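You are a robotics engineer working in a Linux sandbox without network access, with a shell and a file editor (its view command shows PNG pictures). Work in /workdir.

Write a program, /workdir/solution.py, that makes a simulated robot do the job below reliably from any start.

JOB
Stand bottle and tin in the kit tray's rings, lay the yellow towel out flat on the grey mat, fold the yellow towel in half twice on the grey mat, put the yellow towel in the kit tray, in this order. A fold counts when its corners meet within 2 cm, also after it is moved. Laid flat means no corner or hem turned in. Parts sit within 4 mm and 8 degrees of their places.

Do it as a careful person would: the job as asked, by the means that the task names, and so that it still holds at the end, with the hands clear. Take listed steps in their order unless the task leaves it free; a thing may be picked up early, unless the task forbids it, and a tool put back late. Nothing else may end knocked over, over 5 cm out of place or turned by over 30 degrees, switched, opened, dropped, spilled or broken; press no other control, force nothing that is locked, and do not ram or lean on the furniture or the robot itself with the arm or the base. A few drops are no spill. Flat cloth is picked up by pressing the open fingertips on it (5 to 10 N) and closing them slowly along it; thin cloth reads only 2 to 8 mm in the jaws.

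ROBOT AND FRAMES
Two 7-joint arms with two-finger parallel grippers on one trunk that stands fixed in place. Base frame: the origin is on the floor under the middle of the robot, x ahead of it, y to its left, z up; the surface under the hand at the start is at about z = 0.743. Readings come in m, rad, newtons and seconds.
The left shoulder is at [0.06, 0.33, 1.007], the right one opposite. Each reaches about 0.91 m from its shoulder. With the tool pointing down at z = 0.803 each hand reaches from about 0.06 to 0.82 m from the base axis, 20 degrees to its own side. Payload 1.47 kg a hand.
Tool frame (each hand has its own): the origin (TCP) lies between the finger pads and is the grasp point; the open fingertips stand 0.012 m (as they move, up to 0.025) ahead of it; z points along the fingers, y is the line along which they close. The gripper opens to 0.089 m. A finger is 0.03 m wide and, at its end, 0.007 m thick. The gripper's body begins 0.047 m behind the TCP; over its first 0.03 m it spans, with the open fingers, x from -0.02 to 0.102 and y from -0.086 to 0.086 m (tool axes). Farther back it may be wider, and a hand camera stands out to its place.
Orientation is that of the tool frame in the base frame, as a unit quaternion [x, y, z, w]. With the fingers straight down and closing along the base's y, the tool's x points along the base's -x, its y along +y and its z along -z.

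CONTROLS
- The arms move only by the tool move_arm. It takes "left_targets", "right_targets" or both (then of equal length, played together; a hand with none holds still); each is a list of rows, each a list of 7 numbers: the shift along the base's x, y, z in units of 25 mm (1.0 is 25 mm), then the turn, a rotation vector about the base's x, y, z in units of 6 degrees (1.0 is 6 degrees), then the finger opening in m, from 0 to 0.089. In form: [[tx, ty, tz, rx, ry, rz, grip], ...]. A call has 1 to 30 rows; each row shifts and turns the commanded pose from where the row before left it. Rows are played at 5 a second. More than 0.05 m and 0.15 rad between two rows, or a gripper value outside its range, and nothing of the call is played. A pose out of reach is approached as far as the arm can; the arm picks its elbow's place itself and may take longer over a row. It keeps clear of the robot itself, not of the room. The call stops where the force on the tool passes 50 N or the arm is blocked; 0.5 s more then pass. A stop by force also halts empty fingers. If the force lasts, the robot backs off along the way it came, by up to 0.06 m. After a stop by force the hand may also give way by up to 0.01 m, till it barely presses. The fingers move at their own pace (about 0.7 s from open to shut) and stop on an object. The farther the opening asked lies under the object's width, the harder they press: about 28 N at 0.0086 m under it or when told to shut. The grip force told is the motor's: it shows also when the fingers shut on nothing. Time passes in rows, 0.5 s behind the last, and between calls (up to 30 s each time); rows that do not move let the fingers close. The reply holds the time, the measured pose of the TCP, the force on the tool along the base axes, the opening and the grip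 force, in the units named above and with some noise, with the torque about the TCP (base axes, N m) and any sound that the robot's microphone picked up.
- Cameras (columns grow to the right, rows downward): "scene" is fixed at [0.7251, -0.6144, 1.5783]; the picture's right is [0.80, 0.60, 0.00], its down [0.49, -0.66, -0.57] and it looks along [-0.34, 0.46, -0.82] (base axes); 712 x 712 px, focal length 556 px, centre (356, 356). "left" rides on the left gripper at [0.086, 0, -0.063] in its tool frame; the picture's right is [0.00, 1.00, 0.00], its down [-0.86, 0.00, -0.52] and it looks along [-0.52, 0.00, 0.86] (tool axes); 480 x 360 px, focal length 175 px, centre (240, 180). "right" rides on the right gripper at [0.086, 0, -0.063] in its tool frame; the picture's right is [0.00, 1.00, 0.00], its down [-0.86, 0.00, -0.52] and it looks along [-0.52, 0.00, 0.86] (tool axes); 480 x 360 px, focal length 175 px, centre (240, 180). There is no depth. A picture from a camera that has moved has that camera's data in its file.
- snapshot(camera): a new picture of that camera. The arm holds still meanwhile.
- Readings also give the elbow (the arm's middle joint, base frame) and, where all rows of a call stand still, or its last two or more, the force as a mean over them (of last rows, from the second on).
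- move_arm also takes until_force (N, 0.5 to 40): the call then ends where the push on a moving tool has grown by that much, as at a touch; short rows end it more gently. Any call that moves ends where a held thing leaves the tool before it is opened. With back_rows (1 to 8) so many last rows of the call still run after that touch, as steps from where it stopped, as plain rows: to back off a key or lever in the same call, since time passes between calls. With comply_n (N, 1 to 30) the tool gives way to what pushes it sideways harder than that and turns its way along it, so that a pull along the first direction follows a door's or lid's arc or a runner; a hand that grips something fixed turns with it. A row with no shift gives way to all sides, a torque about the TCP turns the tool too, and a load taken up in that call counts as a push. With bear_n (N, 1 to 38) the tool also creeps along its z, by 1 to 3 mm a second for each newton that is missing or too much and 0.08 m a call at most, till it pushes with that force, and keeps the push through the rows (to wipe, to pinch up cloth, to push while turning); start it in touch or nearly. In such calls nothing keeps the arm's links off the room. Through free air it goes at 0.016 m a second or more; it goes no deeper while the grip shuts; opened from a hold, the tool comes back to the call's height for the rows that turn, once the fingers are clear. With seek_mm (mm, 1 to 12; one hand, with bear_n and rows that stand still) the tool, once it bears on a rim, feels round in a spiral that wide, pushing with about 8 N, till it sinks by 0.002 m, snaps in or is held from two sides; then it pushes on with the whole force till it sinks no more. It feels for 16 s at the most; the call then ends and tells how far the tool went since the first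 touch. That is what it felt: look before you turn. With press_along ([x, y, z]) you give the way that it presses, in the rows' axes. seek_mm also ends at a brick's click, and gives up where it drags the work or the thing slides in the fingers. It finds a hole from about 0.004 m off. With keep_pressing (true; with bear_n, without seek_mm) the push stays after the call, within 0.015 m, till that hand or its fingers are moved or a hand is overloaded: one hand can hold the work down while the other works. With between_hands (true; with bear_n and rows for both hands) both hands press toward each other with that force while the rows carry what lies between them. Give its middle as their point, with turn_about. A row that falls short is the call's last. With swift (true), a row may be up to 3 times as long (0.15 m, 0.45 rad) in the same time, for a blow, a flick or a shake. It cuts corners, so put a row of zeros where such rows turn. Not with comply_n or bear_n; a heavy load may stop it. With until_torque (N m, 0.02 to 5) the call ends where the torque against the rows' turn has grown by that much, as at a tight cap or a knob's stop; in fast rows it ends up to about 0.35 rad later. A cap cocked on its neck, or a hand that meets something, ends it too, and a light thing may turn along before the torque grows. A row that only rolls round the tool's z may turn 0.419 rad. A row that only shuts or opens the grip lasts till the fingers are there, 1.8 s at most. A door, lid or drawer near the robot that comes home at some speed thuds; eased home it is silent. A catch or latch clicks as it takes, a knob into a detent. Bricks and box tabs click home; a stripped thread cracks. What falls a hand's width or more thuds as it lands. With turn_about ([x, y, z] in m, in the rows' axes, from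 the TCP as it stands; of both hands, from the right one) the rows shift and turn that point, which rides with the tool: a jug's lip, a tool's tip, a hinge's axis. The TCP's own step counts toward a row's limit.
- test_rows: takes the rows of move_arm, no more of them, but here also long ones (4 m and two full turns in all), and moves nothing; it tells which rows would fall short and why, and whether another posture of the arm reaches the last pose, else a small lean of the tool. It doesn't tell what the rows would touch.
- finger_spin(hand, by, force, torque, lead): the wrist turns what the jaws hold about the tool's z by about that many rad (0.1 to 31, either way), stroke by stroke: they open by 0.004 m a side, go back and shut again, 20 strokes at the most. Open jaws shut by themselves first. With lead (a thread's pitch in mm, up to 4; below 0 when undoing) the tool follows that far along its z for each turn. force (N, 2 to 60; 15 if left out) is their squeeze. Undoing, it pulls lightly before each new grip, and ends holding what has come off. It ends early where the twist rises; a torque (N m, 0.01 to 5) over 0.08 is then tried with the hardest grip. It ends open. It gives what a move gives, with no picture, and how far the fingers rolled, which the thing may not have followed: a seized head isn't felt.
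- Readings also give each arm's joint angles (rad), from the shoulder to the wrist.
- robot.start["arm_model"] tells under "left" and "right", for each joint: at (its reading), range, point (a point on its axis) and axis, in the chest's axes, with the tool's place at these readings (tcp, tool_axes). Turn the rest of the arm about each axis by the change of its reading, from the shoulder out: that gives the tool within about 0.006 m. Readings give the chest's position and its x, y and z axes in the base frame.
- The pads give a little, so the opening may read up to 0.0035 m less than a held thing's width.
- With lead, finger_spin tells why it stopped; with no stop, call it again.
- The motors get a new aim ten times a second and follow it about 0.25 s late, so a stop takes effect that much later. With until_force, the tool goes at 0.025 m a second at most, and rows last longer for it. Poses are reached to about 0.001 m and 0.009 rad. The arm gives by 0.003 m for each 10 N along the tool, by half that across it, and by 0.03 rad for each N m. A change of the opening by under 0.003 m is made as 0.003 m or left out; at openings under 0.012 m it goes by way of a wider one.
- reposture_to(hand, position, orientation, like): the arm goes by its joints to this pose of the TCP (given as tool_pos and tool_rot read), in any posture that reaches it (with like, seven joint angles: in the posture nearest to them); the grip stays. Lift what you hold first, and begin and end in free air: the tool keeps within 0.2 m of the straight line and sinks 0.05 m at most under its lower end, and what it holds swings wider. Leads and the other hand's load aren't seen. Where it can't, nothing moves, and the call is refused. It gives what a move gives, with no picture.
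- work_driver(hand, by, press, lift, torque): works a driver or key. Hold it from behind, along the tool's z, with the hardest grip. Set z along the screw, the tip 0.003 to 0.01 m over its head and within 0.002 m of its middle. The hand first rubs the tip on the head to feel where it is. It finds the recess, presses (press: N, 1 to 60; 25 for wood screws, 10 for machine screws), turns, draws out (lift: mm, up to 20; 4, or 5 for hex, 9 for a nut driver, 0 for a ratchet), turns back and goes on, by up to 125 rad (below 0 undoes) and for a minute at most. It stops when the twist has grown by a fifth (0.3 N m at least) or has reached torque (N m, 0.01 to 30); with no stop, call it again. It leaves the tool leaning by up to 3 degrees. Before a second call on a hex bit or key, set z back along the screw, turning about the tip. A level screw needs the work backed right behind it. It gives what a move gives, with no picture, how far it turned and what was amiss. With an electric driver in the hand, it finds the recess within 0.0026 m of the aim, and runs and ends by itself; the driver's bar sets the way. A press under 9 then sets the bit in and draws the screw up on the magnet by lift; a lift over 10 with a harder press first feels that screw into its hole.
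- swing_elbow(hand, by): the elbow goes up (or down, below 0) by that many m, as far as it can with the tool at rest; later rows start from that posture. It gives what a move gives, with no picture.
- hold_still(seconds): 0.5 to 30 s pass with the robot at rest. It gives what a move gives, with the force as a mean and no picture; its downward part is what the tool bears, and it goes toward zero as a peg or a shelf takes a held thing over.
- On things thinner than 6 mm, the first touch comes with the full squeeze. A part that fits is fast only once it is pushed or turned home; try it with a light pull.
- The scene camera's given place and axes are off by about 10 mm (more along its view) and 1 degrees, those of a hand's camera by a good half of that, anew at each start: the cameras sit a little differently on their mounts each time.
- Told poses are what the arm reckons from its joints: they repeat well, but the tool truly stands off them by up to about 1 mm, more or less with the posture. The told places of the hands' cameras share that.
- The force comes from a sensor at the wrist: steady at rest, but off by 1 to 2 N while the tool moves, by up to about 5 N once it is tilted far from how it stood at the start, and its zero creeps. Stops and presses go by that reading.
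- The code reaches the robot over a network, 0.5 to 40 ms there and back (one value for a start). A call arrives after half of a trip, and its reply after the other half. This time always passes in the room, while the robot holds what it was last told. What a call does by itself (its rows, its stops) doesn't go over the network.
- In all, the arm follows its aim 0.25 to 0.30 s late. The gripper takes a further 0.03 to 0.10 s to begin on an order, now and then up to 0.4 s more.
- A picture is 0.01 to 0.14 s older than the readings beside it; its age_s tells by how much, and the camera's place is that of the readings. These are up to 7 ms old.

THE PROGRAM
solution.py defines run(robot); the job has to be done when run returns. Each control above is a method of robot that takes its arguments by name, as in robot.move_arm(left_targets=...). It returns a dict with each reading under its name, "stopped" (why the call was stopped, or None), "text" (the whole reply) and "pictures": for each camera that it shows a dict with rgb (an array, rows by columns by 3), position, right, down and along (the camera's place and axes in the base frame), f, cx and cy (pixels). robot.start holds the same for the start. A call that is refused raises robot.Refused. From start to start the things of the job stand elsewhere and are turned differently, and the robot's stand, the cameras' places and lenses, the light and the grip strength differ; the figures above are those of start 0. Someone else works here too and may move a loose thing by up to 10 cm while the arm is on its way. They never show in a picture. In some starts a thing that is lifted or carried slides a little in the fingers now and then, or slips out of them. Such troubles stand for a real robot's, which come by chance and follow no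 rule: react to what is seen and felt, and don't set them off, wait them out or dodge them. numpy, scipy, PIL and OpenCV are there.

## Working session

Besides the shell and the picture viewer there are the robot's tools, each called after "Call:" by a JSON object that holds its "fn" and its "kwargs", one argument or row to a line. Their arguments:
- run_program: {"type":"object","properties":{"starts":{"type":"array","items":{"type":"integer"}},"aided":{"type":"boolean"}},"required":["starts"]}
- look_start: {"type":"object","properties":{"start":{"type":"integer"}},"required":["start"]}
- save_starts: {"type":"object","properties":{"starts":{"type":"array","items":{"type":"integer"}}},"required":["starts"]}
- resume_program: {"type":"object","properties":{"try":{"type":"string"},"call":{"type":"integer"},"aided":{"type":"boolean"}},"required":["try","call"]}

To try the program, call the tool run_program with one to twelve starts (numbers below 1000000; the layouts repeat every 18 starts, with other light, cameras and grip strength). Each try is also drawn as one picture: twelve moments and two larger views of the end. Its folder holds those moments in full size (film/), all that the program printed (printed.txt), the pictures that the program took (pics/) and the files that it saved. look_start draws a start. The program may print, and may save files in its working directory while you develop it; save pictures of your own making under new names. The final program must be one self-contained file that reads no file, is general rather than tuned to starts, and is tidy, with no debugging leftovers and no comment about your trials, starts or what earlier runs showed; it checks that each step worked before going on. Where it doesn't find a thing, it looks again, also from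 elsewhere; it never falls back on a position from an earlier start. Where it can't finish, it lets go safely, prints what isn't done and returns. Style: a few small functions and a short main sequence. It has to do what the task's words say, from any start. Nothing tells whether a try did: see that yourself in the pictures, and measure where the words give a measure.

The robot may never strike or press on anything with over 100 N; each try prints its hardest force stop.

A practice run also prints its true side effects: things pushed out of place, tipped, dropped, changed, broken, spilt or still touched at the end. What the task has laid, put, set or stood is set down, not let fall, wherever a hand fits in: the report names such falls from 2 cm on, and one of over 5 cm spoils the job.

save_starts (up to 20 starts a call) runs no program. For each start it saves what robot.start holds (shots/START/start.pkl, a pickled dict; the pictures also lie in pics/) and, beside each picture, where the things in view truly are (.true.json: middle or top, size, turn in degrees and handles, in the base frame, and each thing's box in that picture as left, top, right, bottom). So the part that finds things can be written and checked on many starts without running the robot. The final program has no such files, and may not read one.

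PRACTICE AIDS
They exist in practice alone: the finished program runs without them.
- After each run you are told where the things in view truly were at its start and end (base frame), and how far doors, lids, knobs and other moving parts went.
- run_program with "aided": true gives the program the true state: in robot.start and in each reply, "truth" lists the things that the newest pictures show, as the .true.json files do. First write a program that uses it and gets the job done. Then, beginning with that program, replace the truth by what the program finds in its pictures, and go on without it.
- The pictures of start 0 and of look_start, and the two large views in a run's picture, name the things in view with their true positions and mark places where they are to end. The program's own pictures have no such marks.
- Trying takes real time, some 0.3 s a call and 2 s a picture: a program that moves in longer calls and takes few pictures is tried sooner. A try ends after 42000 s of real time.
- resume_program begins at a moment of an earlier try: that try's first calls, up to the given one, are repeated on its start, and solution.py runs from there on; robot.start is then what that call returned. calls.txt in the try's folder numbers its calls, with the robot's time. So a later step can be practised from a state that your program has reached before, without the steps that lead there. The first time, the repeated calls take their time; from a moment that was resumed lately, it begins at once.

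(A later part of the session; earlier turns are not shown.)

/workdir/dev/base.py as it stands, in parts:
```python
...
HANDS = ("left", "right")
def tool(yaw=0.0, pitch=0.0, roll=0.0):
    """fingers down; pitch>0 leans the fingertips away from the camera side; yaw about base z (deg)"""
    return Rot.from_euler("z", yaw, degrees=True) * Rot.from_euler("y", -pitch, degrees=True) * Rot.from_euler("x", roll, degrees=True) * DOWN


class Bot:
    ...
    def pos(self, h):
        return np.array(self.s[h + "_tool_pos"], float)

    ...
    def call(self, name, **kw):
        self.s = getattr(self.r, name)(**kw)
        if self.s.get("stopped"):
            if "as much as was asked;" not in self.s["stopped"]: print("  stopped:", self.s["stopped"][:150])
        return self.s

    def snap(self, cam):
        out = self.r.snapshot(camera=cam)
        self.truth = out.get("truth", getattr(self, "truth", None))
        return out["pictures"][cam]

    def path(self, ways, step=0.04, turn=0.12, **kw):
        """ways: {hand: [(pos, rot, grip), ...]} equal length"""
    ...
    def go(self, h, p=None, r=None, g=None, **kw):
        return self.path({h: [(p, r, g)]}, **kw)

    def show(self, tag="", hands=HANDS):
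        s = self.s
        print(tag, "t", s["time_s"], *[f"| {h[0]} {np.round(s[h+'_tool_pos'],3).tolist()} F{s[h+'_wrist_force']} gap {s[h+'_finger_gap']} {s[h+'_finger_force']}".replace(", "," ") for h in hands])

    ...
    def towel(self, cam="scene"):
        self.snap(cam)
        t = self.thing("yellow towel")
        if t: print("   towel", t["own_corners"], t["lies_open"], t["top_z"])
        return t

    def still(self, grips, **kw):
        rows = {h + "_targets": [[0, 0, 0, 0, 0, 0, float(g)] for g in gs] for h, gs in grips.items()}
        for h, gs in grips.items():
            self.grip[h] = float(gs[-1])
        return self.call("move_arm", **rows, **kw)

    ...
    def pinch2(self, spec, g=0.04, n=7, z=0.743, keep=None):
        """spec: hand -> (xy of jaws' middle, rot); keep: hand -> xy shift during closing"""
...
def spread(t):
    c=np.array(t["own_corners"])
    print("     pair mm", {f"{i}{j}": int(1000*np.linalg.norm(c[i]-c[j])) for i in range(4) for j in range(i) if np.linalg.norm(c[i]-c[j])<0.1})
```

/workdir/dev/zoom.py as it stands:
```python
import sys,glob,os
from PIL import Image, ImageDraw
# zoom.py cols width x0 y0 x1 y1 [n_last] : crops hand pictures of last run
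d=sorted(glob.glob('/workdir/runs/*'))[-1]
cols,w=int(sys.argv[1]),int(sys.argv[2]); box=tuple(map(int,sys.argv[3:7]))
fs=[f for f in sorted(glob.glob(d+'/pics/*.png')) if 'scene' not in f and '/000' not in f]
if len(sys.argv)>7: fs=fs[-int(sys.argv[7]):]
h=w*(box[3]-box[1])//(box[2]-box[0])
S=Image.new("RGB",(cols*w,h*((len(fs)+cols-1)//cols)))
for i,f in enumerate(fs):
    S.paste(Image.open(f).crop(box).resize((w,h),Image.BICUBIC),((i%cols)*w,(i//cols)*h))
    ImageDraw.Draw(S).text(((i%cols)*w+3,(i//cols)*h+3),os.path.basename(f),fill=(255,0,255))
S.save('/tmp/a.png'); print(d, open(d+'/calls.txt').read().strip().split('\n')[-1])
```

Call:
{"fn": "resume_program", "kwargs": {
  "try": "017_start0",
  "call": 54,
  "aided": true
}}

```text
start 0: the program ran to its end; ended at 93 s after 16 calls; force stops 0; side effects: none; picture: runs/019_start0/film.png
truly, at the start (base frame, m): polish bottle middle [0.681, 0.111, 0.801], turned -45.0 degrees; wax tin middle [0.585, 0.234, 0.76], turned -76.0 degrees; yellow towel middle [0.304, 0.205, 0.758], its own corners [[0.215, 0.309, 0.759], [0.288, 0.253, 0.741], [0.276, 0.049, 0.744], [0.428, 0.167, 0.741]], 32% lying open; grey mat top [0.395, -0.095, 0.743], turned -90.0 degrees; kit tray top [0.348, -0.413, 0.744], turned -90.0 degrees; kit tray middle [0.381, -0.413, 0.757], turned -90.0 degrees
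truly, at the end (base frame, m): polish bottle middle [0.681, 0.111, 0.801], turned -45.0 degrees; wax tin middle [0.585, 0.234, 0.76], turned -76.0 degrees; yellow towel middle [0.387, -0.154, 0.75], its own corners [[0.333, -0.25, 0.757], [0.325, -0.234, 0.746], [0.327, -0.244, 0.748], [0.327, -0.077, 0.746]], 32% lying open; grey mat top [0.395, -0.095, 0.743], turned -90.0 degrees; kit tray top [0.348, -0.413, 0.744], turned -90.0 degrees; kit tray middle [0.381, -0.413, 0.757], turned -90.0 degrees
   towel [[0.328, 0.059, 0.744], [0.326, -0.236, 0.747], [0.327, -0.243, 0.75], [0.332, 0.05, 0.744]] 0.51 0.753
press t 85.2 | r [0.398 0.047 0.768] F[-0.8 -1.2 6.4] gap 0.0449 1.1
shut t 86.5 | r [0.399 0.028 0.769] F[0.1 3.0 4.8] gap 0.0027 4.1
   towel [[0.344, 0.049, 0.774], [0.325, -0.231, 0.745], [0.327, -0.242, 0.752], [0.353, 0.036, 0.77]] 0.49 0.776
over t 89.7 | r [0.393 -0.23 0.773] F[-0.1 -1.3 -0.8] gap 0.0027 3.6
   towel [[0.329, -0.215, 0.777], [0.325, -0.231, 0.745], [0.327, -0.243, 0.752], [0.326, -0.073, 0.751]] 0.31 0.778
   towel [[0.332, -0.244, 0.764], [0.325, -0.234, 0.746], [0.327, -0.244, 0.749], [0.327, -0.076, 0.746]] 0.31 0.78
   towel [[0.333, -0.25, 0.757], [0.325, -0.234, 0.746], [0.327, -0.244, 0.748], [0.327, -0.077, 0.746]] 0.32 0.774
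     pair mm {'10': 20, '20': 12, '21': 10}
```

```bash
cd /workdir; python3 dev/zoom.py 4 400 60 40 420 320 3
```

```text
/workdir/runs/019_start0 70 93.1 s snapshot
```

View /tmp/a.png

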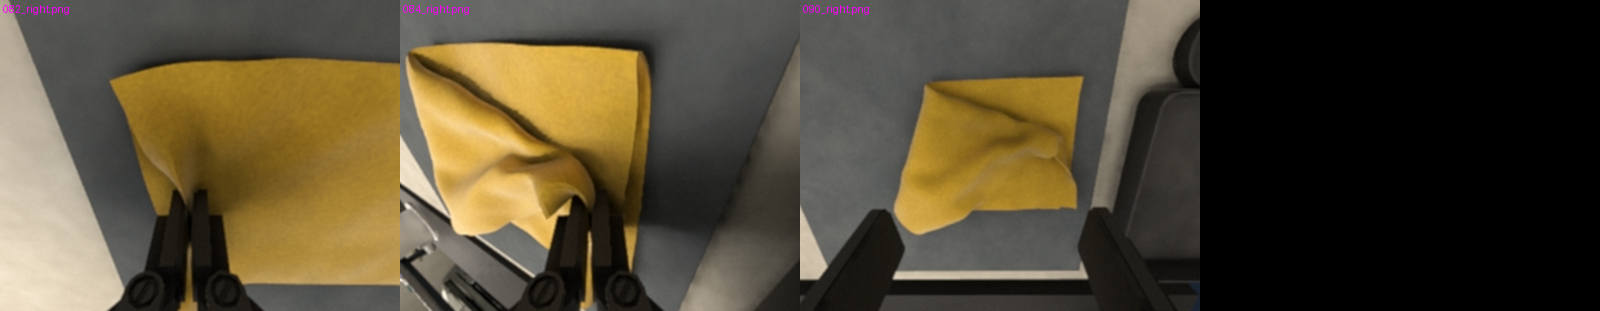

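```bash
cd /workdir && cat >> dev/base.py <<'EOF'


def edge_pinch(b, h, edge, inward, R, G=0.03, out=0.012, n=8, roll=0.0, z=0.744, step=0.005, share=1.0):
    """inner finger G inside the edge point, outer finger `out` outside; roll>0 lowers the outer finger"""
    u = np.array([*inward, 0.0]); g = G + out
    r = Rot.from_rotvec(np.cross(u, [0, 0, 1]) * np.radians(roll)) * R
    tip = np.array([*edge, z]) + u * (G - g / 2)
    tcp = tip - r.apply([0, 0, 0.0245])
    b.go(h, tcp + [0, 0, 0.035], r, g)
    b.go(h, tcp + [0, 0, 0.004], r, g, step=0.016)
    b.still({h: [g] * 6}, bear_n=n)
    tq = b.s[h + "_ft_torque"]; zz = b.pos(h)[2]
    gs = list(np.arange(g - step, 0.011, -step)) + [0, 0]
    rows = [[*map(float, u * share * (a - c) / 2 / 0.025), 0, 0, 0, float(c)] for a, c in zip([g] + gs, gs)]
    b.grip[h] = 0.0
    b.call("move_arm", **{h + "_targets": rows}, bear_n=n)
    print(f"  pinch {h} G{G} n{n} roll{roll} z {zz:.4f} tq {tq} -> z {b.pos(h)[2]:.4f} F {b.s[h+'_wrist_force']} gap {b.s[h+'_finger_gap']} f {b.s[h+'_finger_force']}")
EOF
cat > dev/e8.py <<'EOF'
def run(robot):
    robot.start = robot.hold_still(seconds=0.5)
    b = Bot(robot)
    t=b.towel(); c=np.array(t["own_corners"])[:,:2]
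    eL=(c[0]+c[3])/2+[0.068,0]; eR=(c[1]+c[2])/2+[0.068,0]
    b.path({"left":[([0.4,0.1,0.9],tool(180),0.05)],"right":[([0.4,-0.22,0.85],tool(-180),0.05)]},turn=0.14)
    edge_pinch(b,"left",eL,(0,-1),tool(180),G=0.03,n=10,roll=4)
    b.snap("left")
    edge_pinch(b,"right",eR,(0,1),tool(-180),G=0.044,n=10,roll=0)
    b.snap("right")
    b.path({h:[(b.pos(h)+[0,0,0.04],None,None)] for h in HANDS})
    b.show(); b.towel(); b.snap("left"); b.snap("right")
EOF
cat dev/base.py dev/e8.py > solution.py
```

```text
(no output)
```

Call:
{"fn": "resume_program", "kwargs": {
  "try": "017_start0",
  "call": 54,
  "aided": true
}}

```text
start 0: the program ran to its end; ended at 97 s after 17 calls; force stops 0; side effects: polishing towel is still touched; picture: runs/020_start0/film.png
truly, at the start (base frame, m): polish bottle middle [0.681, 0.111, 0.801], turned -45.0 degrees; wax tin middle [0.585, 0.234, 0.76], turned -76.0 degrees; yellow towel middle [0.304, 0.205, 0.758], its own corners [[0.215, 0.309, 0.759], [0.288, 0.253, 0.741], [0.276, 0.049, 0.744], [0.428, 0.167, 0.741]], 32% lying open; grey mat top [0.395, -0.095, 0.743], turned -90.0 degrees; kit tray top [0.348, -0.413, 0.744], turned -90.0 degrees; kit tray middle [0.381, -0.413, 0.757], turned -90.0 degrees
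truly, at the end (base frame, m): polish bottle middle [0.681, 0.111, 0.801], turned -45.0 degrees; wax tin middle [0.585, 0.234, 0.76], turned -76.0 degrees; yellow towel middle [0.395, -0.092, 0.754], its own corners [[0.335, 0.045, 0.794], [0.336, -0.215, 0.803], [0.33, -0.231, 0.758], [0.337, 0.047, 0.75]], 45% lying open; grey mat top [0.395, -0.095, 0.743], turned -90.0 degrees; kit tray top [0.348, -0.413, 0.744], turned -90.0 degrees; kit tray middle [0.381, -0.413, 0.757], turned -90.0 degrees
   towel [[0.328, 0.059, 0.744], [0.326, -0.236, 0.747], [0.327, -0.243, 0.75], [0.332, 0.05, 0.744]] 0.51 0.753
  pinch left G0.03 n10 roll4 z 0.7687 tq [0.35, 0.07, 0.04] -> z 0.7695 F [-2.2, 8.4, 15.5] gap 0.0077 f 10.0
  pinch right G0.044 n10 roll0 z 0.7651 tq [0.35, 0.14, 0.08] -> z 0.7695 F [-7.8, -6.6, 29.8] gap 0.0109 f 27.4
 t 97.3 | l [0.397 0.026 0.806] F[0.4 -0.6 -0.2] gap 0.0071 9.3 | r [0.394 -0.195 0.807] F[0.0 0.1 0.3] gap 0.0109 28.3
   towel [[0.335, 0.045, 0.794], [0.336, -0.215, 0.803], [0.328, -0.228, 0.762], [0.337, 0.047, 0.75]] 0.44 0.804
```

```bash
cd /workdir; python3 dev/zoom.py 4 360 100 60 380 280 4
```

```text
/workdir/runs/020_start0 71 97.3 s snapshot
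```

View /tmp/a.png

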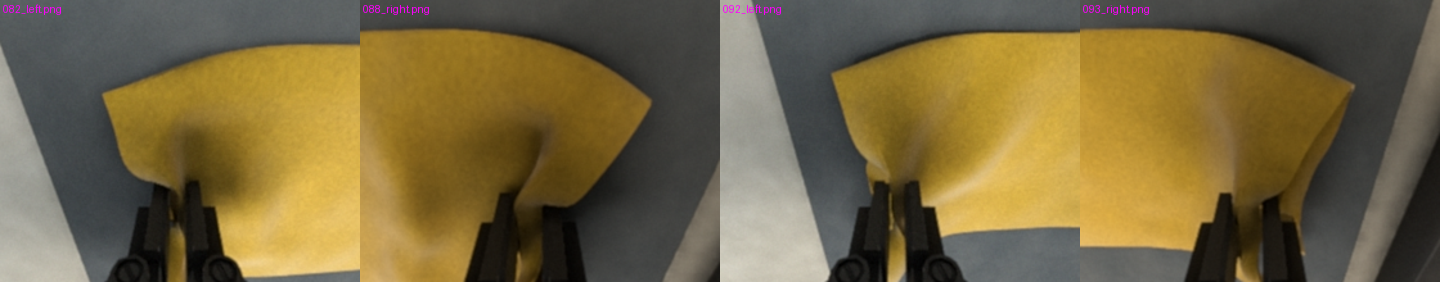

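```bash
cd /workdir; ls; ls runs dev; cat dev/base.py
```

```text
dev
pics
runs
shots
solution.py
start0
dev:
base.py
e1.py
e2.py
e3.py
e4.py
e5.py
e6.py
e7.py
e8.py
last.sh
sheet.py
zoom.py

runs:
002_start5
003_start0
004_start0
005_start0
006_start0
007_start0
008_start0
009_start0
010_start0
011_start0
012_start0
013_start0
014_start0
015_start0
016_start0
017_start0
018_start0
019_start0
020_start0
import time
import numpy as np
import cv2
from scipy.spatial.transform import Rotation as Rot

DOWN = Rot.from_quat([0, 1, 0, 0])
HANDS = ("left", "right")


def tool(yaw=0.0, pitch=0.0, roll=0.0):
    """fingers down; pitch>0 leans the fingertips away from the camera side; yaw about base z (deg)"""
    return Rot.from_euler("z", yaw, degrees=True) * Rot.from_euler("y", -pitch, degrees=True) * Rot.from_euler("x", roll, degrees=True) * DOWN


class Bot:
    def __init__(self, robot):
        self.r = robot
        self.s = robot.start
        self.truth = robot.start.get("truth")
        self.grip = {h: min(0.089, self.s[h + "_finger_gap"] if self.s[h + "_finger_gap"] > 0.012 else 0.0) for h in HANDS}

    def pos(self, h):
        return np.array(self.s[h + "_tool_pos"], float)

    def rot(self, h):
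        return Rot.from_quat(self.s[h + "_tool_rot"])

    def call(self, name, **kw):
        self.s = getattr(self.r, name)(**kw)
        if self.s.get("stopped"):
            if "as much as was asked;" not in self.s["stopped"]: print("  stopped:", self.s["stopped"][:150])
        return self.s

    def snap(self, cam):
        out = self.r.snapshot(camera=cam)
        self.truth = out.get("truth", getattr(self, "truth", None))
        return out["pictures"][cam]

    def path(self, ways, step=0.04, turn=0.12, **kw):
        """ways: {hand: [(pos, rot, grip), ...]} equal length"""
        cur = {h: (self.pos(h), self.rot(h), self.grip[h]) for h in ways}
        rows = {h: [] for h in ways}
        for i in range(len(next(iter(ways.values())))):
            n = 1
            tg = {}
            for h in ways:
                p, r, g = ways[h][i]
                p = cur[h][0] if p is None else np.array(p, float)
                r = cur[h][1] if r is None else r
                g = cur[h][2] if g is None else g
                tg[h] = (p, r, g)
                n = max(n, int(np.ceil(np.linalg.norm(p - cur[h][0]) / step)), int(np.ceil((r * cur[h][1].inv()).magnitude() / turn)))
            for h in ways:
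                p, r, g = tg[h]
                d = (p - cur[h][0]) / n / 0.025
                w = np.degrees((r * cur[h][1].inv()).as_rotvec()) / n / 6
                rows[h] += [[*map(float, d), *map(float, w), float(g)] for _ in range(n)]
                cur[h] = tg[h]
        for h in ways:
            self.grip[h] = cur[h][2]
        N = len(next(iter(rows.values())))
        for a in range(0, N, 30):
            self.call("move_arm", **{h + "_targets": rows[h][a:a + 30] for h in ways}, **kw)
            if self.s.get("stopped"):
                break
        return self.s

    def go(self, h, p=None, r=None, g=None, **kw):
        return self.path({h: [(p, r, g)]}, **kw)

    def show(self, tag="", hands=HANDS):
        s = self.s
        print(tag, "t", s["time_s"], *[f"| {h[0]} {np.round(s[h+'_tool_pos'],3).tolist()} F{s[h+'_wrist_force']} gap {s[h+'_finger_gap']} {s[h+'_finger_force']}".replace(", "," ") for h in hands])

    def thing(self, name):
        for t in self.truth or []:
            if t["name"] == name:
                return t

    def towel(self, cam="scene"):
        self.snap(cam)
        t = self.thing("yellow towel")
        if t: print("   towel", t["own_corners"], t["lies_open"], t["top_z"])
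        return t

    def still(self, grips, **kw):
        rows = {h + "_targets": [[0, 0, 0, 0, 0, 0, float(g)] for g in gs] for h, gs in grips.items()}
        for h, gs in grips.items():
            self.grip[h] = float(gs[-1])
        return self.call("move_arm", **rows, **kw)

    def pinch(self, h, xy, rot, g=0.04, n=7, z=0.743, step=0.009):
        self.go(h, [xy[0], xy[1], z + 0.045], rot, g)
        self.go(h, [xy[0], xy[1], z + 0.015], until_force=3, step=0.004)
        self.still({h: [g] * 2 + list(np.arange(g - step, 0.011, -step)) + [0]}, bear_n=n)
        self.show("shut", [h])

    def pinch2(self, spec, g=0.04, n=7, z=0.743, keep=None):
        """spec: hand -> (xy of jaws' middle, rot); keep: hand -> xy shift during closing"""
        self.path({h: [([p[0], p[1], z + 0.06], r, g)] for h, (p, r) in spec.items()})
        self.path({h: [([p[0], p[1], z + 0.028], r, g)] for h, (p, r) in spec.items()}, step=0.016)
        self.still({h: [g] * 6 for h in spec}, bear_n=n)
        self.show("press", spec)
        gs = list(np.arange(g - 0.009, 0.011, -0.009)) + [0]
        rows = {}
        for h in spec:
            sh = np.zeros(2) if not keep else np.array(keep[h]) / g / 0.025
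            rows[h + "_targets"] = [[*map(float, sh * (a - c)), 0, 0, 0, 0, float(c)] for a, c in zip([g] + gs, gs)]
            self.grip[h] = 0.0
        self.call("move_arm", **rows, bear_n=n)
        self.show("shut", spec)


def arc(p,q,H,end=0.012):
    return [(p+(q-p)*u,0.768+dz) for u,dz in ((0.03,0.27*H),(0.15,0.68*H),(0.35,0.95*H),(0.55,H),(0.75,0.77*H),(0.92,0.36*H),(1,end))]


def spread(t):
    c=np.array(t["own_corners"])
    print("     pair mm", {f"{i}{j}": int(1000*np.linalg.norm(c[i]-c[j])) for i in range(4) for j in range(i) if np.linalg.norm(c[i]-c[j])<0.1})


def edge_pinch(b, h, edge, inward, R, G=0.03, out=0.012, n=8, roll=0.0, z=0.744, step=0.005, share=1.0):
    """inner finger G inside the edge point, outer finger `out` outside; roll>0 lowers the outer finger"""
    u = np.array([*inward, 0.0]); g = G + out
    r = Rot.from_rotvec(np.cross(u, [0, 0, 1]) * np.radians(roll)) * R
    tip = np.array([*edge, z]) + u * (G - g / 2)
    tcp = tip - r.apply([0, 0, 0.0245])
    b.go(h, tcp + [0, 0, 0.035], r, g)
    b.go(h, tcp + [0, 0, 0.004], r, g, step=0.016)
    b.still({h: [g] * 6}, bear_n=n)
    tq = b.s[h + "_ft_torque"]; zz = b.pos(h)[2]
    gs = list(np.arange(g - step, 0.011, -step)) + [0, 0]
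    rows = [[*map(float, u * share * (a - c) / 2 / 0.025), 0, 0, 0, float(c)] for a, c in zip([g] + gs, gs)]
    b.grip[h] = 0.0
    b.call("move_arm", **{h + "_targets": rows}, bear_n=n)
    print(f"  pinch {h} G{G} n{n} roll{roll} z {zz:.4f} tq {tq} -> z {b.pos(h)[2]:.4f} F {b.s[h+'_wrist_force']} gap {b.s[h+'_finger_gap']} f {b.s[h+'_finger_force']}")
```

```bash
cd /workdir; for f in dev/e8.py dev/zoom.py dev/last.sh dev/sheet.py; do echo "=== $f"; cat $f; done; ls shots/0; cat shots/0/pics/*scene*.true.json | head -150
```

```text
=== dev/e8.py
def run(robot):
    robot.start = robot.hold_still(seconds=0.5)
    b = Bot(robot)
    t=b.towel(); c=np.array(t["own_corners"])[:,:2]
    eL=(c[0]+c[3])/2+[0.068,0]; eR=(c[1]+c[2])/2+[0.068,0]
    b.path({"left":[([0.4,0.1,0.9],tool(180),0.05)],"right":[([0.4,-0.22,0.85],tool(-180),0.05)]},turn=0.14)
    edge_pinch(b,"left",eL,(0,-1),tool(180),G=0.03,n=10,roll=4)
    b.snap("left")
    edge_pinch(b,"right",eR,(0,1),tool(-180),G=0.044,n=10,roll=0)
    b.snap("right")
    b.path({h:[(b.pos(h)+[0,0,0.04],None,None)] for h in HANDS})
    b.show(); b.towel(); b.snap("left"); b.snap("right")
=== dev/zoom.py
import sys,glob,os
from PIL import Image, ImageDraw
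# zoom.py cols width x0 y0 x1 y1 [n_last] : crops hand pictures of last run
d=sorted(glob.glob('/workdir/runs/*'))[-1]
cols,w=int(sys.argv[1]),int(sys.argv[2]); box=tuple(map(int,sys.argv[3:7]))
fs=[f for f in sorted(glob.glob(d+'/pics/*.png')) if 'scene' not in f and '/000' not in f]
if len(sys.argv)>7: fs=fs[-int(sys.argv[7]):]
h=w*(box[3]-box[1])//(box[2]-box[0])
S=Image.new("RGB",(cols*w,h*((len(fs)+cols-1)//cols)))
for i,f in enumerate(fs):
    S.paste(Image.open(f).crop(box).resize((w,h),Image.BICUBIC),((i%cols)*w,(i//cols)*h))
    ImageDraw.Draw(S).text(((i%cols)*w+3,(i//cols)*h+3),os.path.basename(f),fill=(255,0,255))
S.save('/tmp/a.png'); print(d, open(d+'/calls.txt').read().strip().split('\n')[-1])
=== dev/last.sh
#!/bin/bash
# last.sh cols width [pattern]
d=$(ls -d /workdir/runs/* | tail -1); cd $d/pics; date; echo $d
python3 /workdir/dev/sheet.py /tmp/a.png $1 $2 $(ls *.png | grep -v ^000 | grep -E "${3:-png}")
=== dev/sheet.py
import sys
from PIL import Image, ImageDraw
# usage: sheet.py out cols width files...
out, cols, w = sys.argv[1], int(sys.argv[2]), int(sys.argv[3])
fs = sys.argv[4:]
ims = [Image.open(f).convert("RGB") for f in fs]
ims = [im.resize((w, int(im.height * w / im.width)), Image.LANCZOS) for im in ims]
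rows = [ims[i:i + cols] for i in range(0, len(ims), cols)]
H = sum(max(i.height for i in r) for r in rows)
S = Image.new("RGB", (cols * w, H))
y = 0; k = 0
for r in rows:
    for j, im in enumerate(r):
        S.paste(im, (j * w, y)); ImageDraw.Draw(S).text((j * w + 3, y + 3), fs[k].split("/")[-1], fill=(255, 0, 255)); k += 1
    y += max(i.height for i in r)
S.save(out)
pics
start.pkl
{"time_s": 0.0, "things": [{"name": "polish bottle", "centre": [0.681, 0.111, 0.801], "size": [0.044, 0.044, 0.122], "yaw": -45.0, "tilt": 0, "foot_top_z": [0.74, 0.862], "box": [548, 307, 589, 364]}, {"name": "wax tin", "centre": [0.585, 0.234, 0.76], "size": [0.055, 0.055, 0.04], "yaw": -76.0, "tilt": 0, "foot_top_z": [0.74, 0.78], "box": [526, 269, 559, 302]}, {"name": "yellow towel", "centre": [0.304, 0.205, 0.758], "corners": [[0.215, 0.309, 0.759], [0.276, 0.049, 0.744], [0.428, 0.167, 0.741], [0.303, 0.287, 0.751]], "top_z": 0.809, "own_corners": [[0.215, 0.309, 0.759], [0.288, 0.253, 0.741], [0.276, 0.049, 0.744], [0.428, 0.167, 0.741]], "lies_open": 0.32, "box": [363, 192, 456, 284]}, {"name": "grey mat", "top": [0.395, -0.095, 0.743], "size": [0.36, 0.36], "yaw": -90.0}, {"name": "kit tray", "top": [0.348, -0.413, 0.744], "size": [0.219, 0.219], "yaw": -90.0}, {"name": "kit tray", "centre": [0.381, -0.413, 0.757], "size": [0.225, 0.29, 0.035], "yaw": -90.0, "tilt": 0, "foot_top_z": [0.74, 0.775], "box": [132, 380, 349, 565]}]}
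```

View /workdir/start0/pics/000_scene.png

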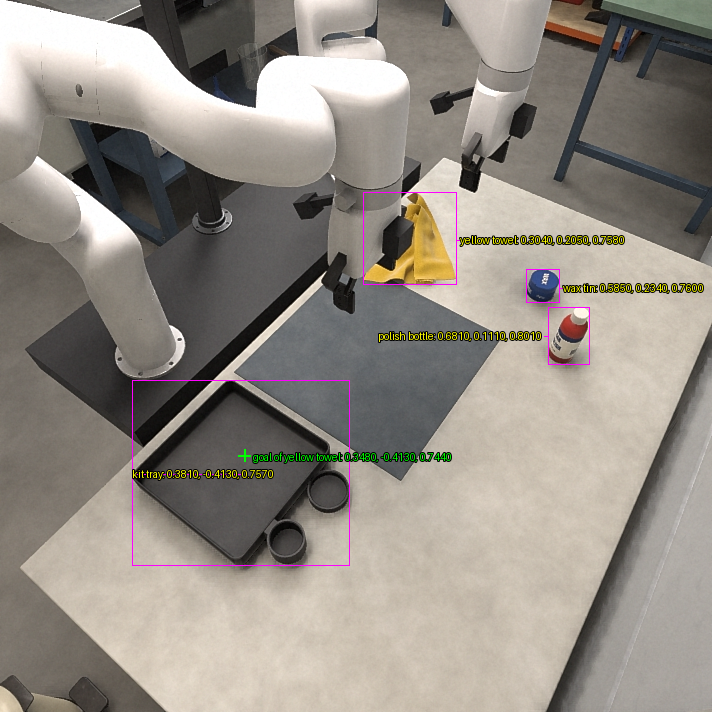

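```bash
cd /workdir; python3 dev/sheet.py /tmp/a.png 6 330 $(for i in $(seq 0 17); do ls shots/$i/pics/*scene.png; done); cat runs/020_start0/printed.txt; ls runs/020_start0 runs/020_start0/pics
```

```text
   towel [[0.328, 0.059, 0.744], [0.326, -0.236, 0.747], [0.327, -0.243, 0.75], [0.332, 0.05, 0.744]] 0.51 0.753
  pinch left G0.03 n10 roll4 z 0.7687 tq [0.35, 0.07, 0.04] -> z 0.7695 F [-2.2, 8.4, 15.5] gap 0.0077 f 10.0
  pinch right G0.044 n10 roll0 z 0.7651 tq [0.35, 0.14, 0.08] -> z 0.7695 F [-7.8, -6.6, 29.8] gap 0.0109 f 27.4
 t 97.3 | l [0.397 0.026 0.806] F[0.4 -0.6 -0.2] gap 0.0071 9.3 | r [0.394 -0.195 0.807] F[0.0 0.1 0.3] gap 0.0109 28.3
   towel [[0.335, 0.045, 0.794], [0.336, -0.215, 0.803], [0.328, -0.228, 0.762], [0.337, 0.047, 0.75]] 0.44 0.804
runs/020_start0:
calls.txt
film
film.png
pics
printed.txt
solution.py

runs/020_start0/pics:
073_right.json
073_right.png
075_scene.json
075_scene.png
082_left.json
082_left.png
088_right.json
088_right.png
091_scene.json
091_scene.png
092_left.json
092_left.png
093_right.json
093_right.png
```

View /tmp/a.png

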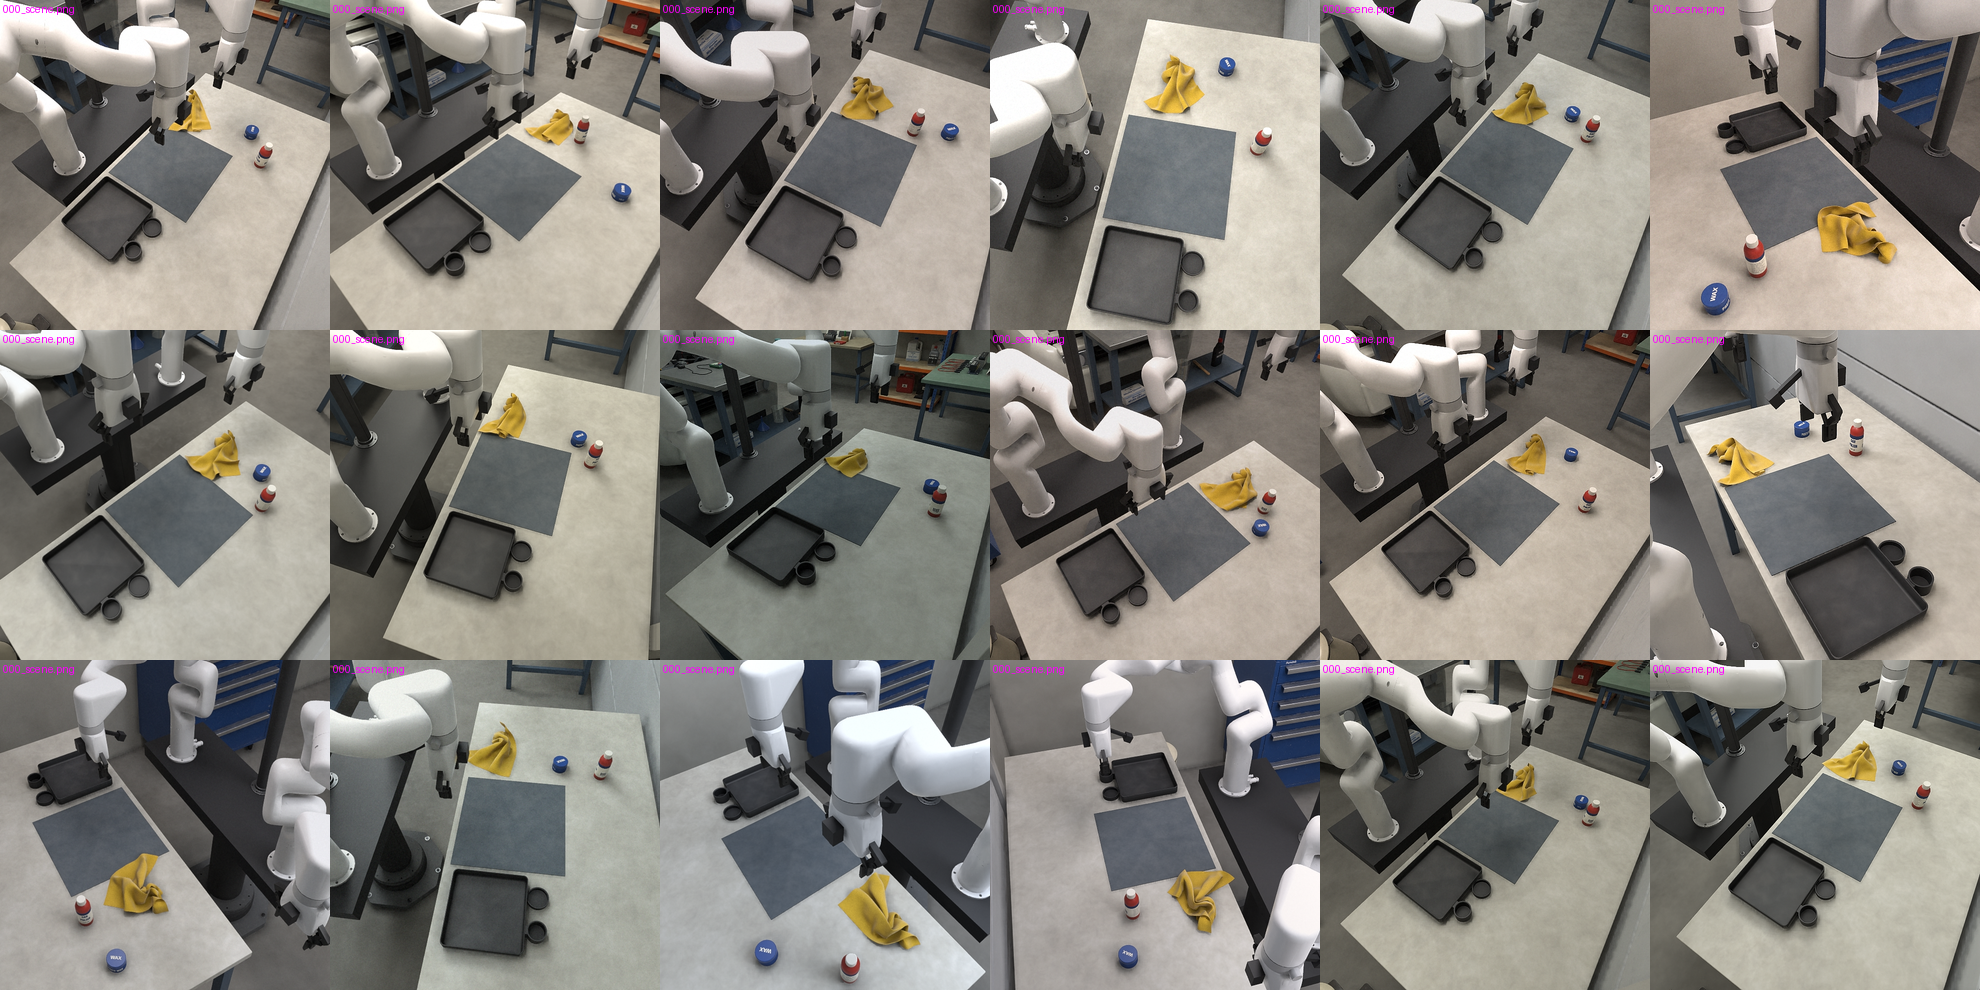

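```bash
cd /workdir; for r in 017 018; do echo "=== $r"; sed -n '/^def run/,$p' runs/${r}_start0/solution.py; cat runs/${r}_start0/printed.txt; done; tail -20 runs/017_start0/calls.txt
```

```text
=== 017
def run(robot):
    robot.start = robot.hold_still(seconds=0.5)
    b = Bot(robot)
    t=b.towel(); c=np.array(t["own_corners"])[:,:2]
    R={"left":tool(270),"right":tool(-270)}
    pl=(c[0]+c[3])/2+[0,-0.012]; pr=(c[1]+c[2])/2+[0,0.016]
    b.pinch2({"left":(pl,R["left"]),"right":(pr,R["right"])},g=0.04)
    b.towel()
    P={"left":pl,"right":pr}
    b.path({h:[([*P[h],0.85],R[h],None),([P[h][0]-0.04,P[h][1],0.925],R[h],None),([P[h][0]-0.08,P[h][1],0.925],R[h],None)] for h in HANDS},step=0.03)
    b.show("up"); b.towel(); b.snap("right")
    b.path({h:[([P[h][0]+dx,P[h][1],z],R[h],None) for dx,z in ((-0.06,0.90),(0.02,0.83),(0.06,0.79),(0.085,0.775))] for h in HANDS},step=0.025)
    b.show("down"); b.towel()
    b.still({"left":[0.06],"right":[0.06]})
    b.path({"left":[([pl[0]+0.085,pl[1],0.86],None,None),([0.35,0.3,1.0],None,0.089)],"right":[([pr[0]+0.085,pr[1],0.86],None,None),([0.42,-0.095,0.9],tool(-180,-10),0.089)]})
    spread(b.towel()); b.snap("right")
   towel [[0.232, 0.06, 0.744], [0.226, -0.23, 0.744], [0.522, -0.24, 0.744], [0.52, 0.038, 0.752]] 0.99 0.759
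press t 64.8 | l [0.376 0.037 0.769] F[-0.6 0.1 5.1] gap 0.0399 0.1 | r [0.375 -0.219 0.769] F[-0.7 -2.7 4.2] gap 0.0399 0.3
shut t 69.5 | l [0.378 0.036 0.77] F[1.1 0.0 6.9] gap 0.0024 27.9 | r [0.376 -0.218 0.769] F[0.0 0.2 7.7] gap 0.0024 27.7
   towel [[0.244, 0.061, 0.744], [0.245, -0.234, 0.744], [0.511, -0.246, 0.744], [0.504, 0.043, 0.754]] 0.92 0.758
up t 71.7 | l [0.294 0.039 0.921] F[0.3 -0.5 0.1] gap 0.0024 27.9 | r [0.292 -0.22 0.922] F[0.1 0.1 0.1] gap 0.0024 27.7
   towel [[0.286, 0.058, 0.762], [0.286, -0.234, 0.765], [0.282, -0.241, 0.763], [0.293, 0.047, 0.768]] 0.08 0.911
down t 74.7 | l [0.461 0.037 0.775] F[-0.4 -0.1 0.8] gap 0.0024 27.2 | r [0.459 -0.219 0.775] F[-0.2 0.0 0.4] gap 0.0024 27.7
   towel [[0.328, 0.059, 0.744], [0.326, -0.236, 0.747], [0.327, -0.243, 0.75], [0.332, 0.05, 0.744]] 0.49 0.763
   towel [[0.328, 0.059, 0.744], [0.326, -0.236, 0.747], [0.327, -0.243, 0.75], [0.332, 0.05, 0.744]] 0.51 0.753
     pair mm {'21': 7, '30': 9}
=== 018
def run(robot):
    robot.start = robot.hold_still(seconds=0.5)
    b = Bot(robot)
    t=b.towel(); c=np.array(t["own_corners"])[:,:2]
    R=tool(-180)
    p=c.mean(0)+[0.072,0]
    b.pinch2({"right":(p,R)},g=0.05,n=8,z=0.745)
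    b.towel(); b.snap("right")
    b.path({"right":[([*p,0.85],R,None),([p[0],p[1]-0.04,0.925],R,None),([p[0],p[1]-0.08,0.93],R,None)]},step=0.03)
    b.show("up",["right"]); b.towel(); b.snap("right")
    b.path({"right":[([p[0],p[1]+dx,z],R,None) for dx,z in ((-0.06,0.905),(0.02,0.835),(0.06,0.795),(0.085,0.778))]},step=0.025)
    b.show("down",["right"]); b.towel(); b.snap("right")
    b.still({"right":[0.06]})
    b.path({"right":[([p[0],p[1]+0.085,0.86],None,None),([0.40,-0.095,0.88],tool(-180,-10),0.089)]})
    spread(b.towel()); b.snap("right")
   towel [[0.328, 0.059, 0.744], [0.326, -0.236, 0.747], [0.327, -0.243, 0.75], [0.332, 0.05, 0.744]] 0.51 0.753
press t 84.8 | r [0.4 -0.092 0.767] F[-2.3 -1.8 7.1] gap 0.0503 1.4
shut t 87.5 | r [0.401 -0.092 0.769] F[0.2 0.2 7.0] gap 0.002 27.9
   towel [[0.322, 0.037, 0.744], [0.324, -0.216, 0.746], [0.327, -0.242, 0.753], [0.333, 0.049, 0.748]] 0.47 0.774
up t 89.7 | r [0.398 -0.173 0.926] F[-0.2 0.4 -0.4] gap 0.002 27.9
   towel [[0.33, -0.154, 0.767], [0.355, -0.211, 0.766], [0.363, -0.235, 0.752], [0.447, -0.073, 0.748]] 0.18 0.915
down t 92.7 | r [0.401 -0.008 0.779] F[0.4 -0.9 0.8] gap 0.002 28.0
   towel [[0.331, -0.131, 0.744], [0.321, -0.132, 0.754], [0.404, -0.222, 0.751], [0.446, -0.071, 0.744]] 0.31 0.777
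   towel [[0.331, -0.131, 0.744], [0.319, -0.135, 0.75], [0.403, -0.221, 0.753], [0.446, -0.071, 0.744]] 0.32 0.78
     pair mm {'10': 14}
35 58.4 s move_arm
36 59.7 s move_arm
37 59.7 s snapshot
38 59.7 s snapshot
39 60.7 s hold_still
40 60.7 s snapshot
41 61.9 s move_arm
42 63.0 s move_arm
43 64.8 s move_arm
44 69.5 s move_arm
45 69.5 s snapshot
46 71.7 s move_arm
47 71.7 s snapshot
48 71.7 s snapshot
49 74.7 s move_arm
50 74.7 s snapshot
51 75.8 s move_arm
52 79.9 s move_arm
53 79.9 s snapshot
54 79.9 s snapshot
```

```bash
cd /workdir; cat > dev/e9.py <<'EOF'
def run(robot):
    robot.start = robot.hold_still(seconds=0.5)
    b = Bot(robot)
    t=b.towel(); c=np.array(t["own_corners"])[:,:2]
    R={"left":tool(270),"right":tool(-270)}
    pl=(c[0]+c[3])/2+[-0.006,-0.012]; pr=(c[1]+c[2])/2+[-0.006,0.016]
    b.pinch2({"left":(pl,R["left"]),"right":(pr,R["right"])},g=0.04)
    P={"left":pl,"right":pr}
    b.path({h:[([*P[h],0.85],R[h],None),([P[h][0]-0.02,P[h][1],0.925],R[h],None),([P[h][0]-0.04,P[h][1],0.925],R[h],None)] for h in HANDS},step=0.03)
    b.path({h:[([P[h][0]+dx+0.04,P[h][1],z],R[h],None) for dx,z in ((-0.06,0.90),(0.02,0.83),(0.06,0.79),(0.085,0.775))] for h in HANDS},step=0.025)
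    b.still({"left":[0.06],"right":[0.06]})
    b.path({"left":[([pl[0]+0.125,pl[1],0.86],None,None),([0.35,0.2,0.95],tool(135),0.089),([0.35,0.2,0.95],tool(0),0.089)],"right":[([pr[0]+0.125,pr[1],0.86],None,None),([0.45,-0.095,0.9],tool(-180,-10),0.089),(None,None,None)]},turn=0.14)
    spread(b.towel()); b.snap("right")
EOF
cat dev/base.py dev/e9.py > solution.py
```

```text
(no output)
```

Call:
{"fn": "resume_program", "kwargs": {
  "try": "010_start0",
  "call": 38,
  "aided": true
}}

```text
start 0: the program ran to its end; ended at 86 s after 13 calls; force stops 0; side effects: none; picture: runs/021_start0/film.png
truly, at the start (base frame, m): polish bottle middle [0.681, 0.111, 0.801], turned -45.0 degrees; wax tin middle [0.585, 0.234, 0.76], turned -76.0 degrees; yellow towel middle [0.304, 0.205, 0.758], its own corners [[0.215, 0.309, 0.759], [0.288, 0.253, 0.741], [0.276, 0.049, 0.744], [0.428, 0.167, 0.741]], 32% lying open; grey mat top [0.395, -0.095, 0.743], turned -90.0 degrees; kit tray top [0.348, -0.413, 0.744], turned -90.0 degrees; kit tray middle [0.381, -0.413, 0.757], turned -90.0 degrees
truly, at the end (base frame, m): polish bottle middle [0.681, 0.111, 0.801], turned -45.0 degrees; wax tin middle [0.585, 0.234, 0.76], turned -76.0 degrees; yellow towel middle [0.428, -0.094, 0.745], its own corners [[0.376, 0.064, 0.744], [0.36, -0.232, 0.745], [0.363, -0.248, 0.753], [0.35, 0.045, 0.744]], 52% lying open; grey mat top [0.395, -0.095, 0.743], turned -90.0 degrees; kit tray top [0.348, -0.413, 0.744], turned -90.0 degrees; kit tray middle [0.381, -0.413, 0.757], turned -90.0 degrees
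   towel [[0.232, 0.06, 0.744], [0.226, -0.23, 0.744], [0.522, -0.24, 0.744], [0.52, 0.038, 0.752]] 0.99 0.759
press t 64.8 | l [0.37 0.038 0.769] F[-1.9 2.1 7.3] gap 0.0405 1.5 | r [0.369 -0.219 0.768] F[-2.1 -1.5 7.0] gap 0.0405 0.7
shut t 71.7 | l [0.371 0.036 0.769] F[0.0 -0.4 7.2] gap 0.0027 9.7 | r [0.369 -0.218 0.769] F[-1.1 0.0 6.1] gap 0.0032 5.8
   towel [[0.376, 0.064, 0.744], [0.36, -0.232, 0.745], [0.363, -0.248, 0.753], [0.35, 0.045, 0.744]] 0.52 0.757
     pair mm {'21': 18, '30': 32}
```

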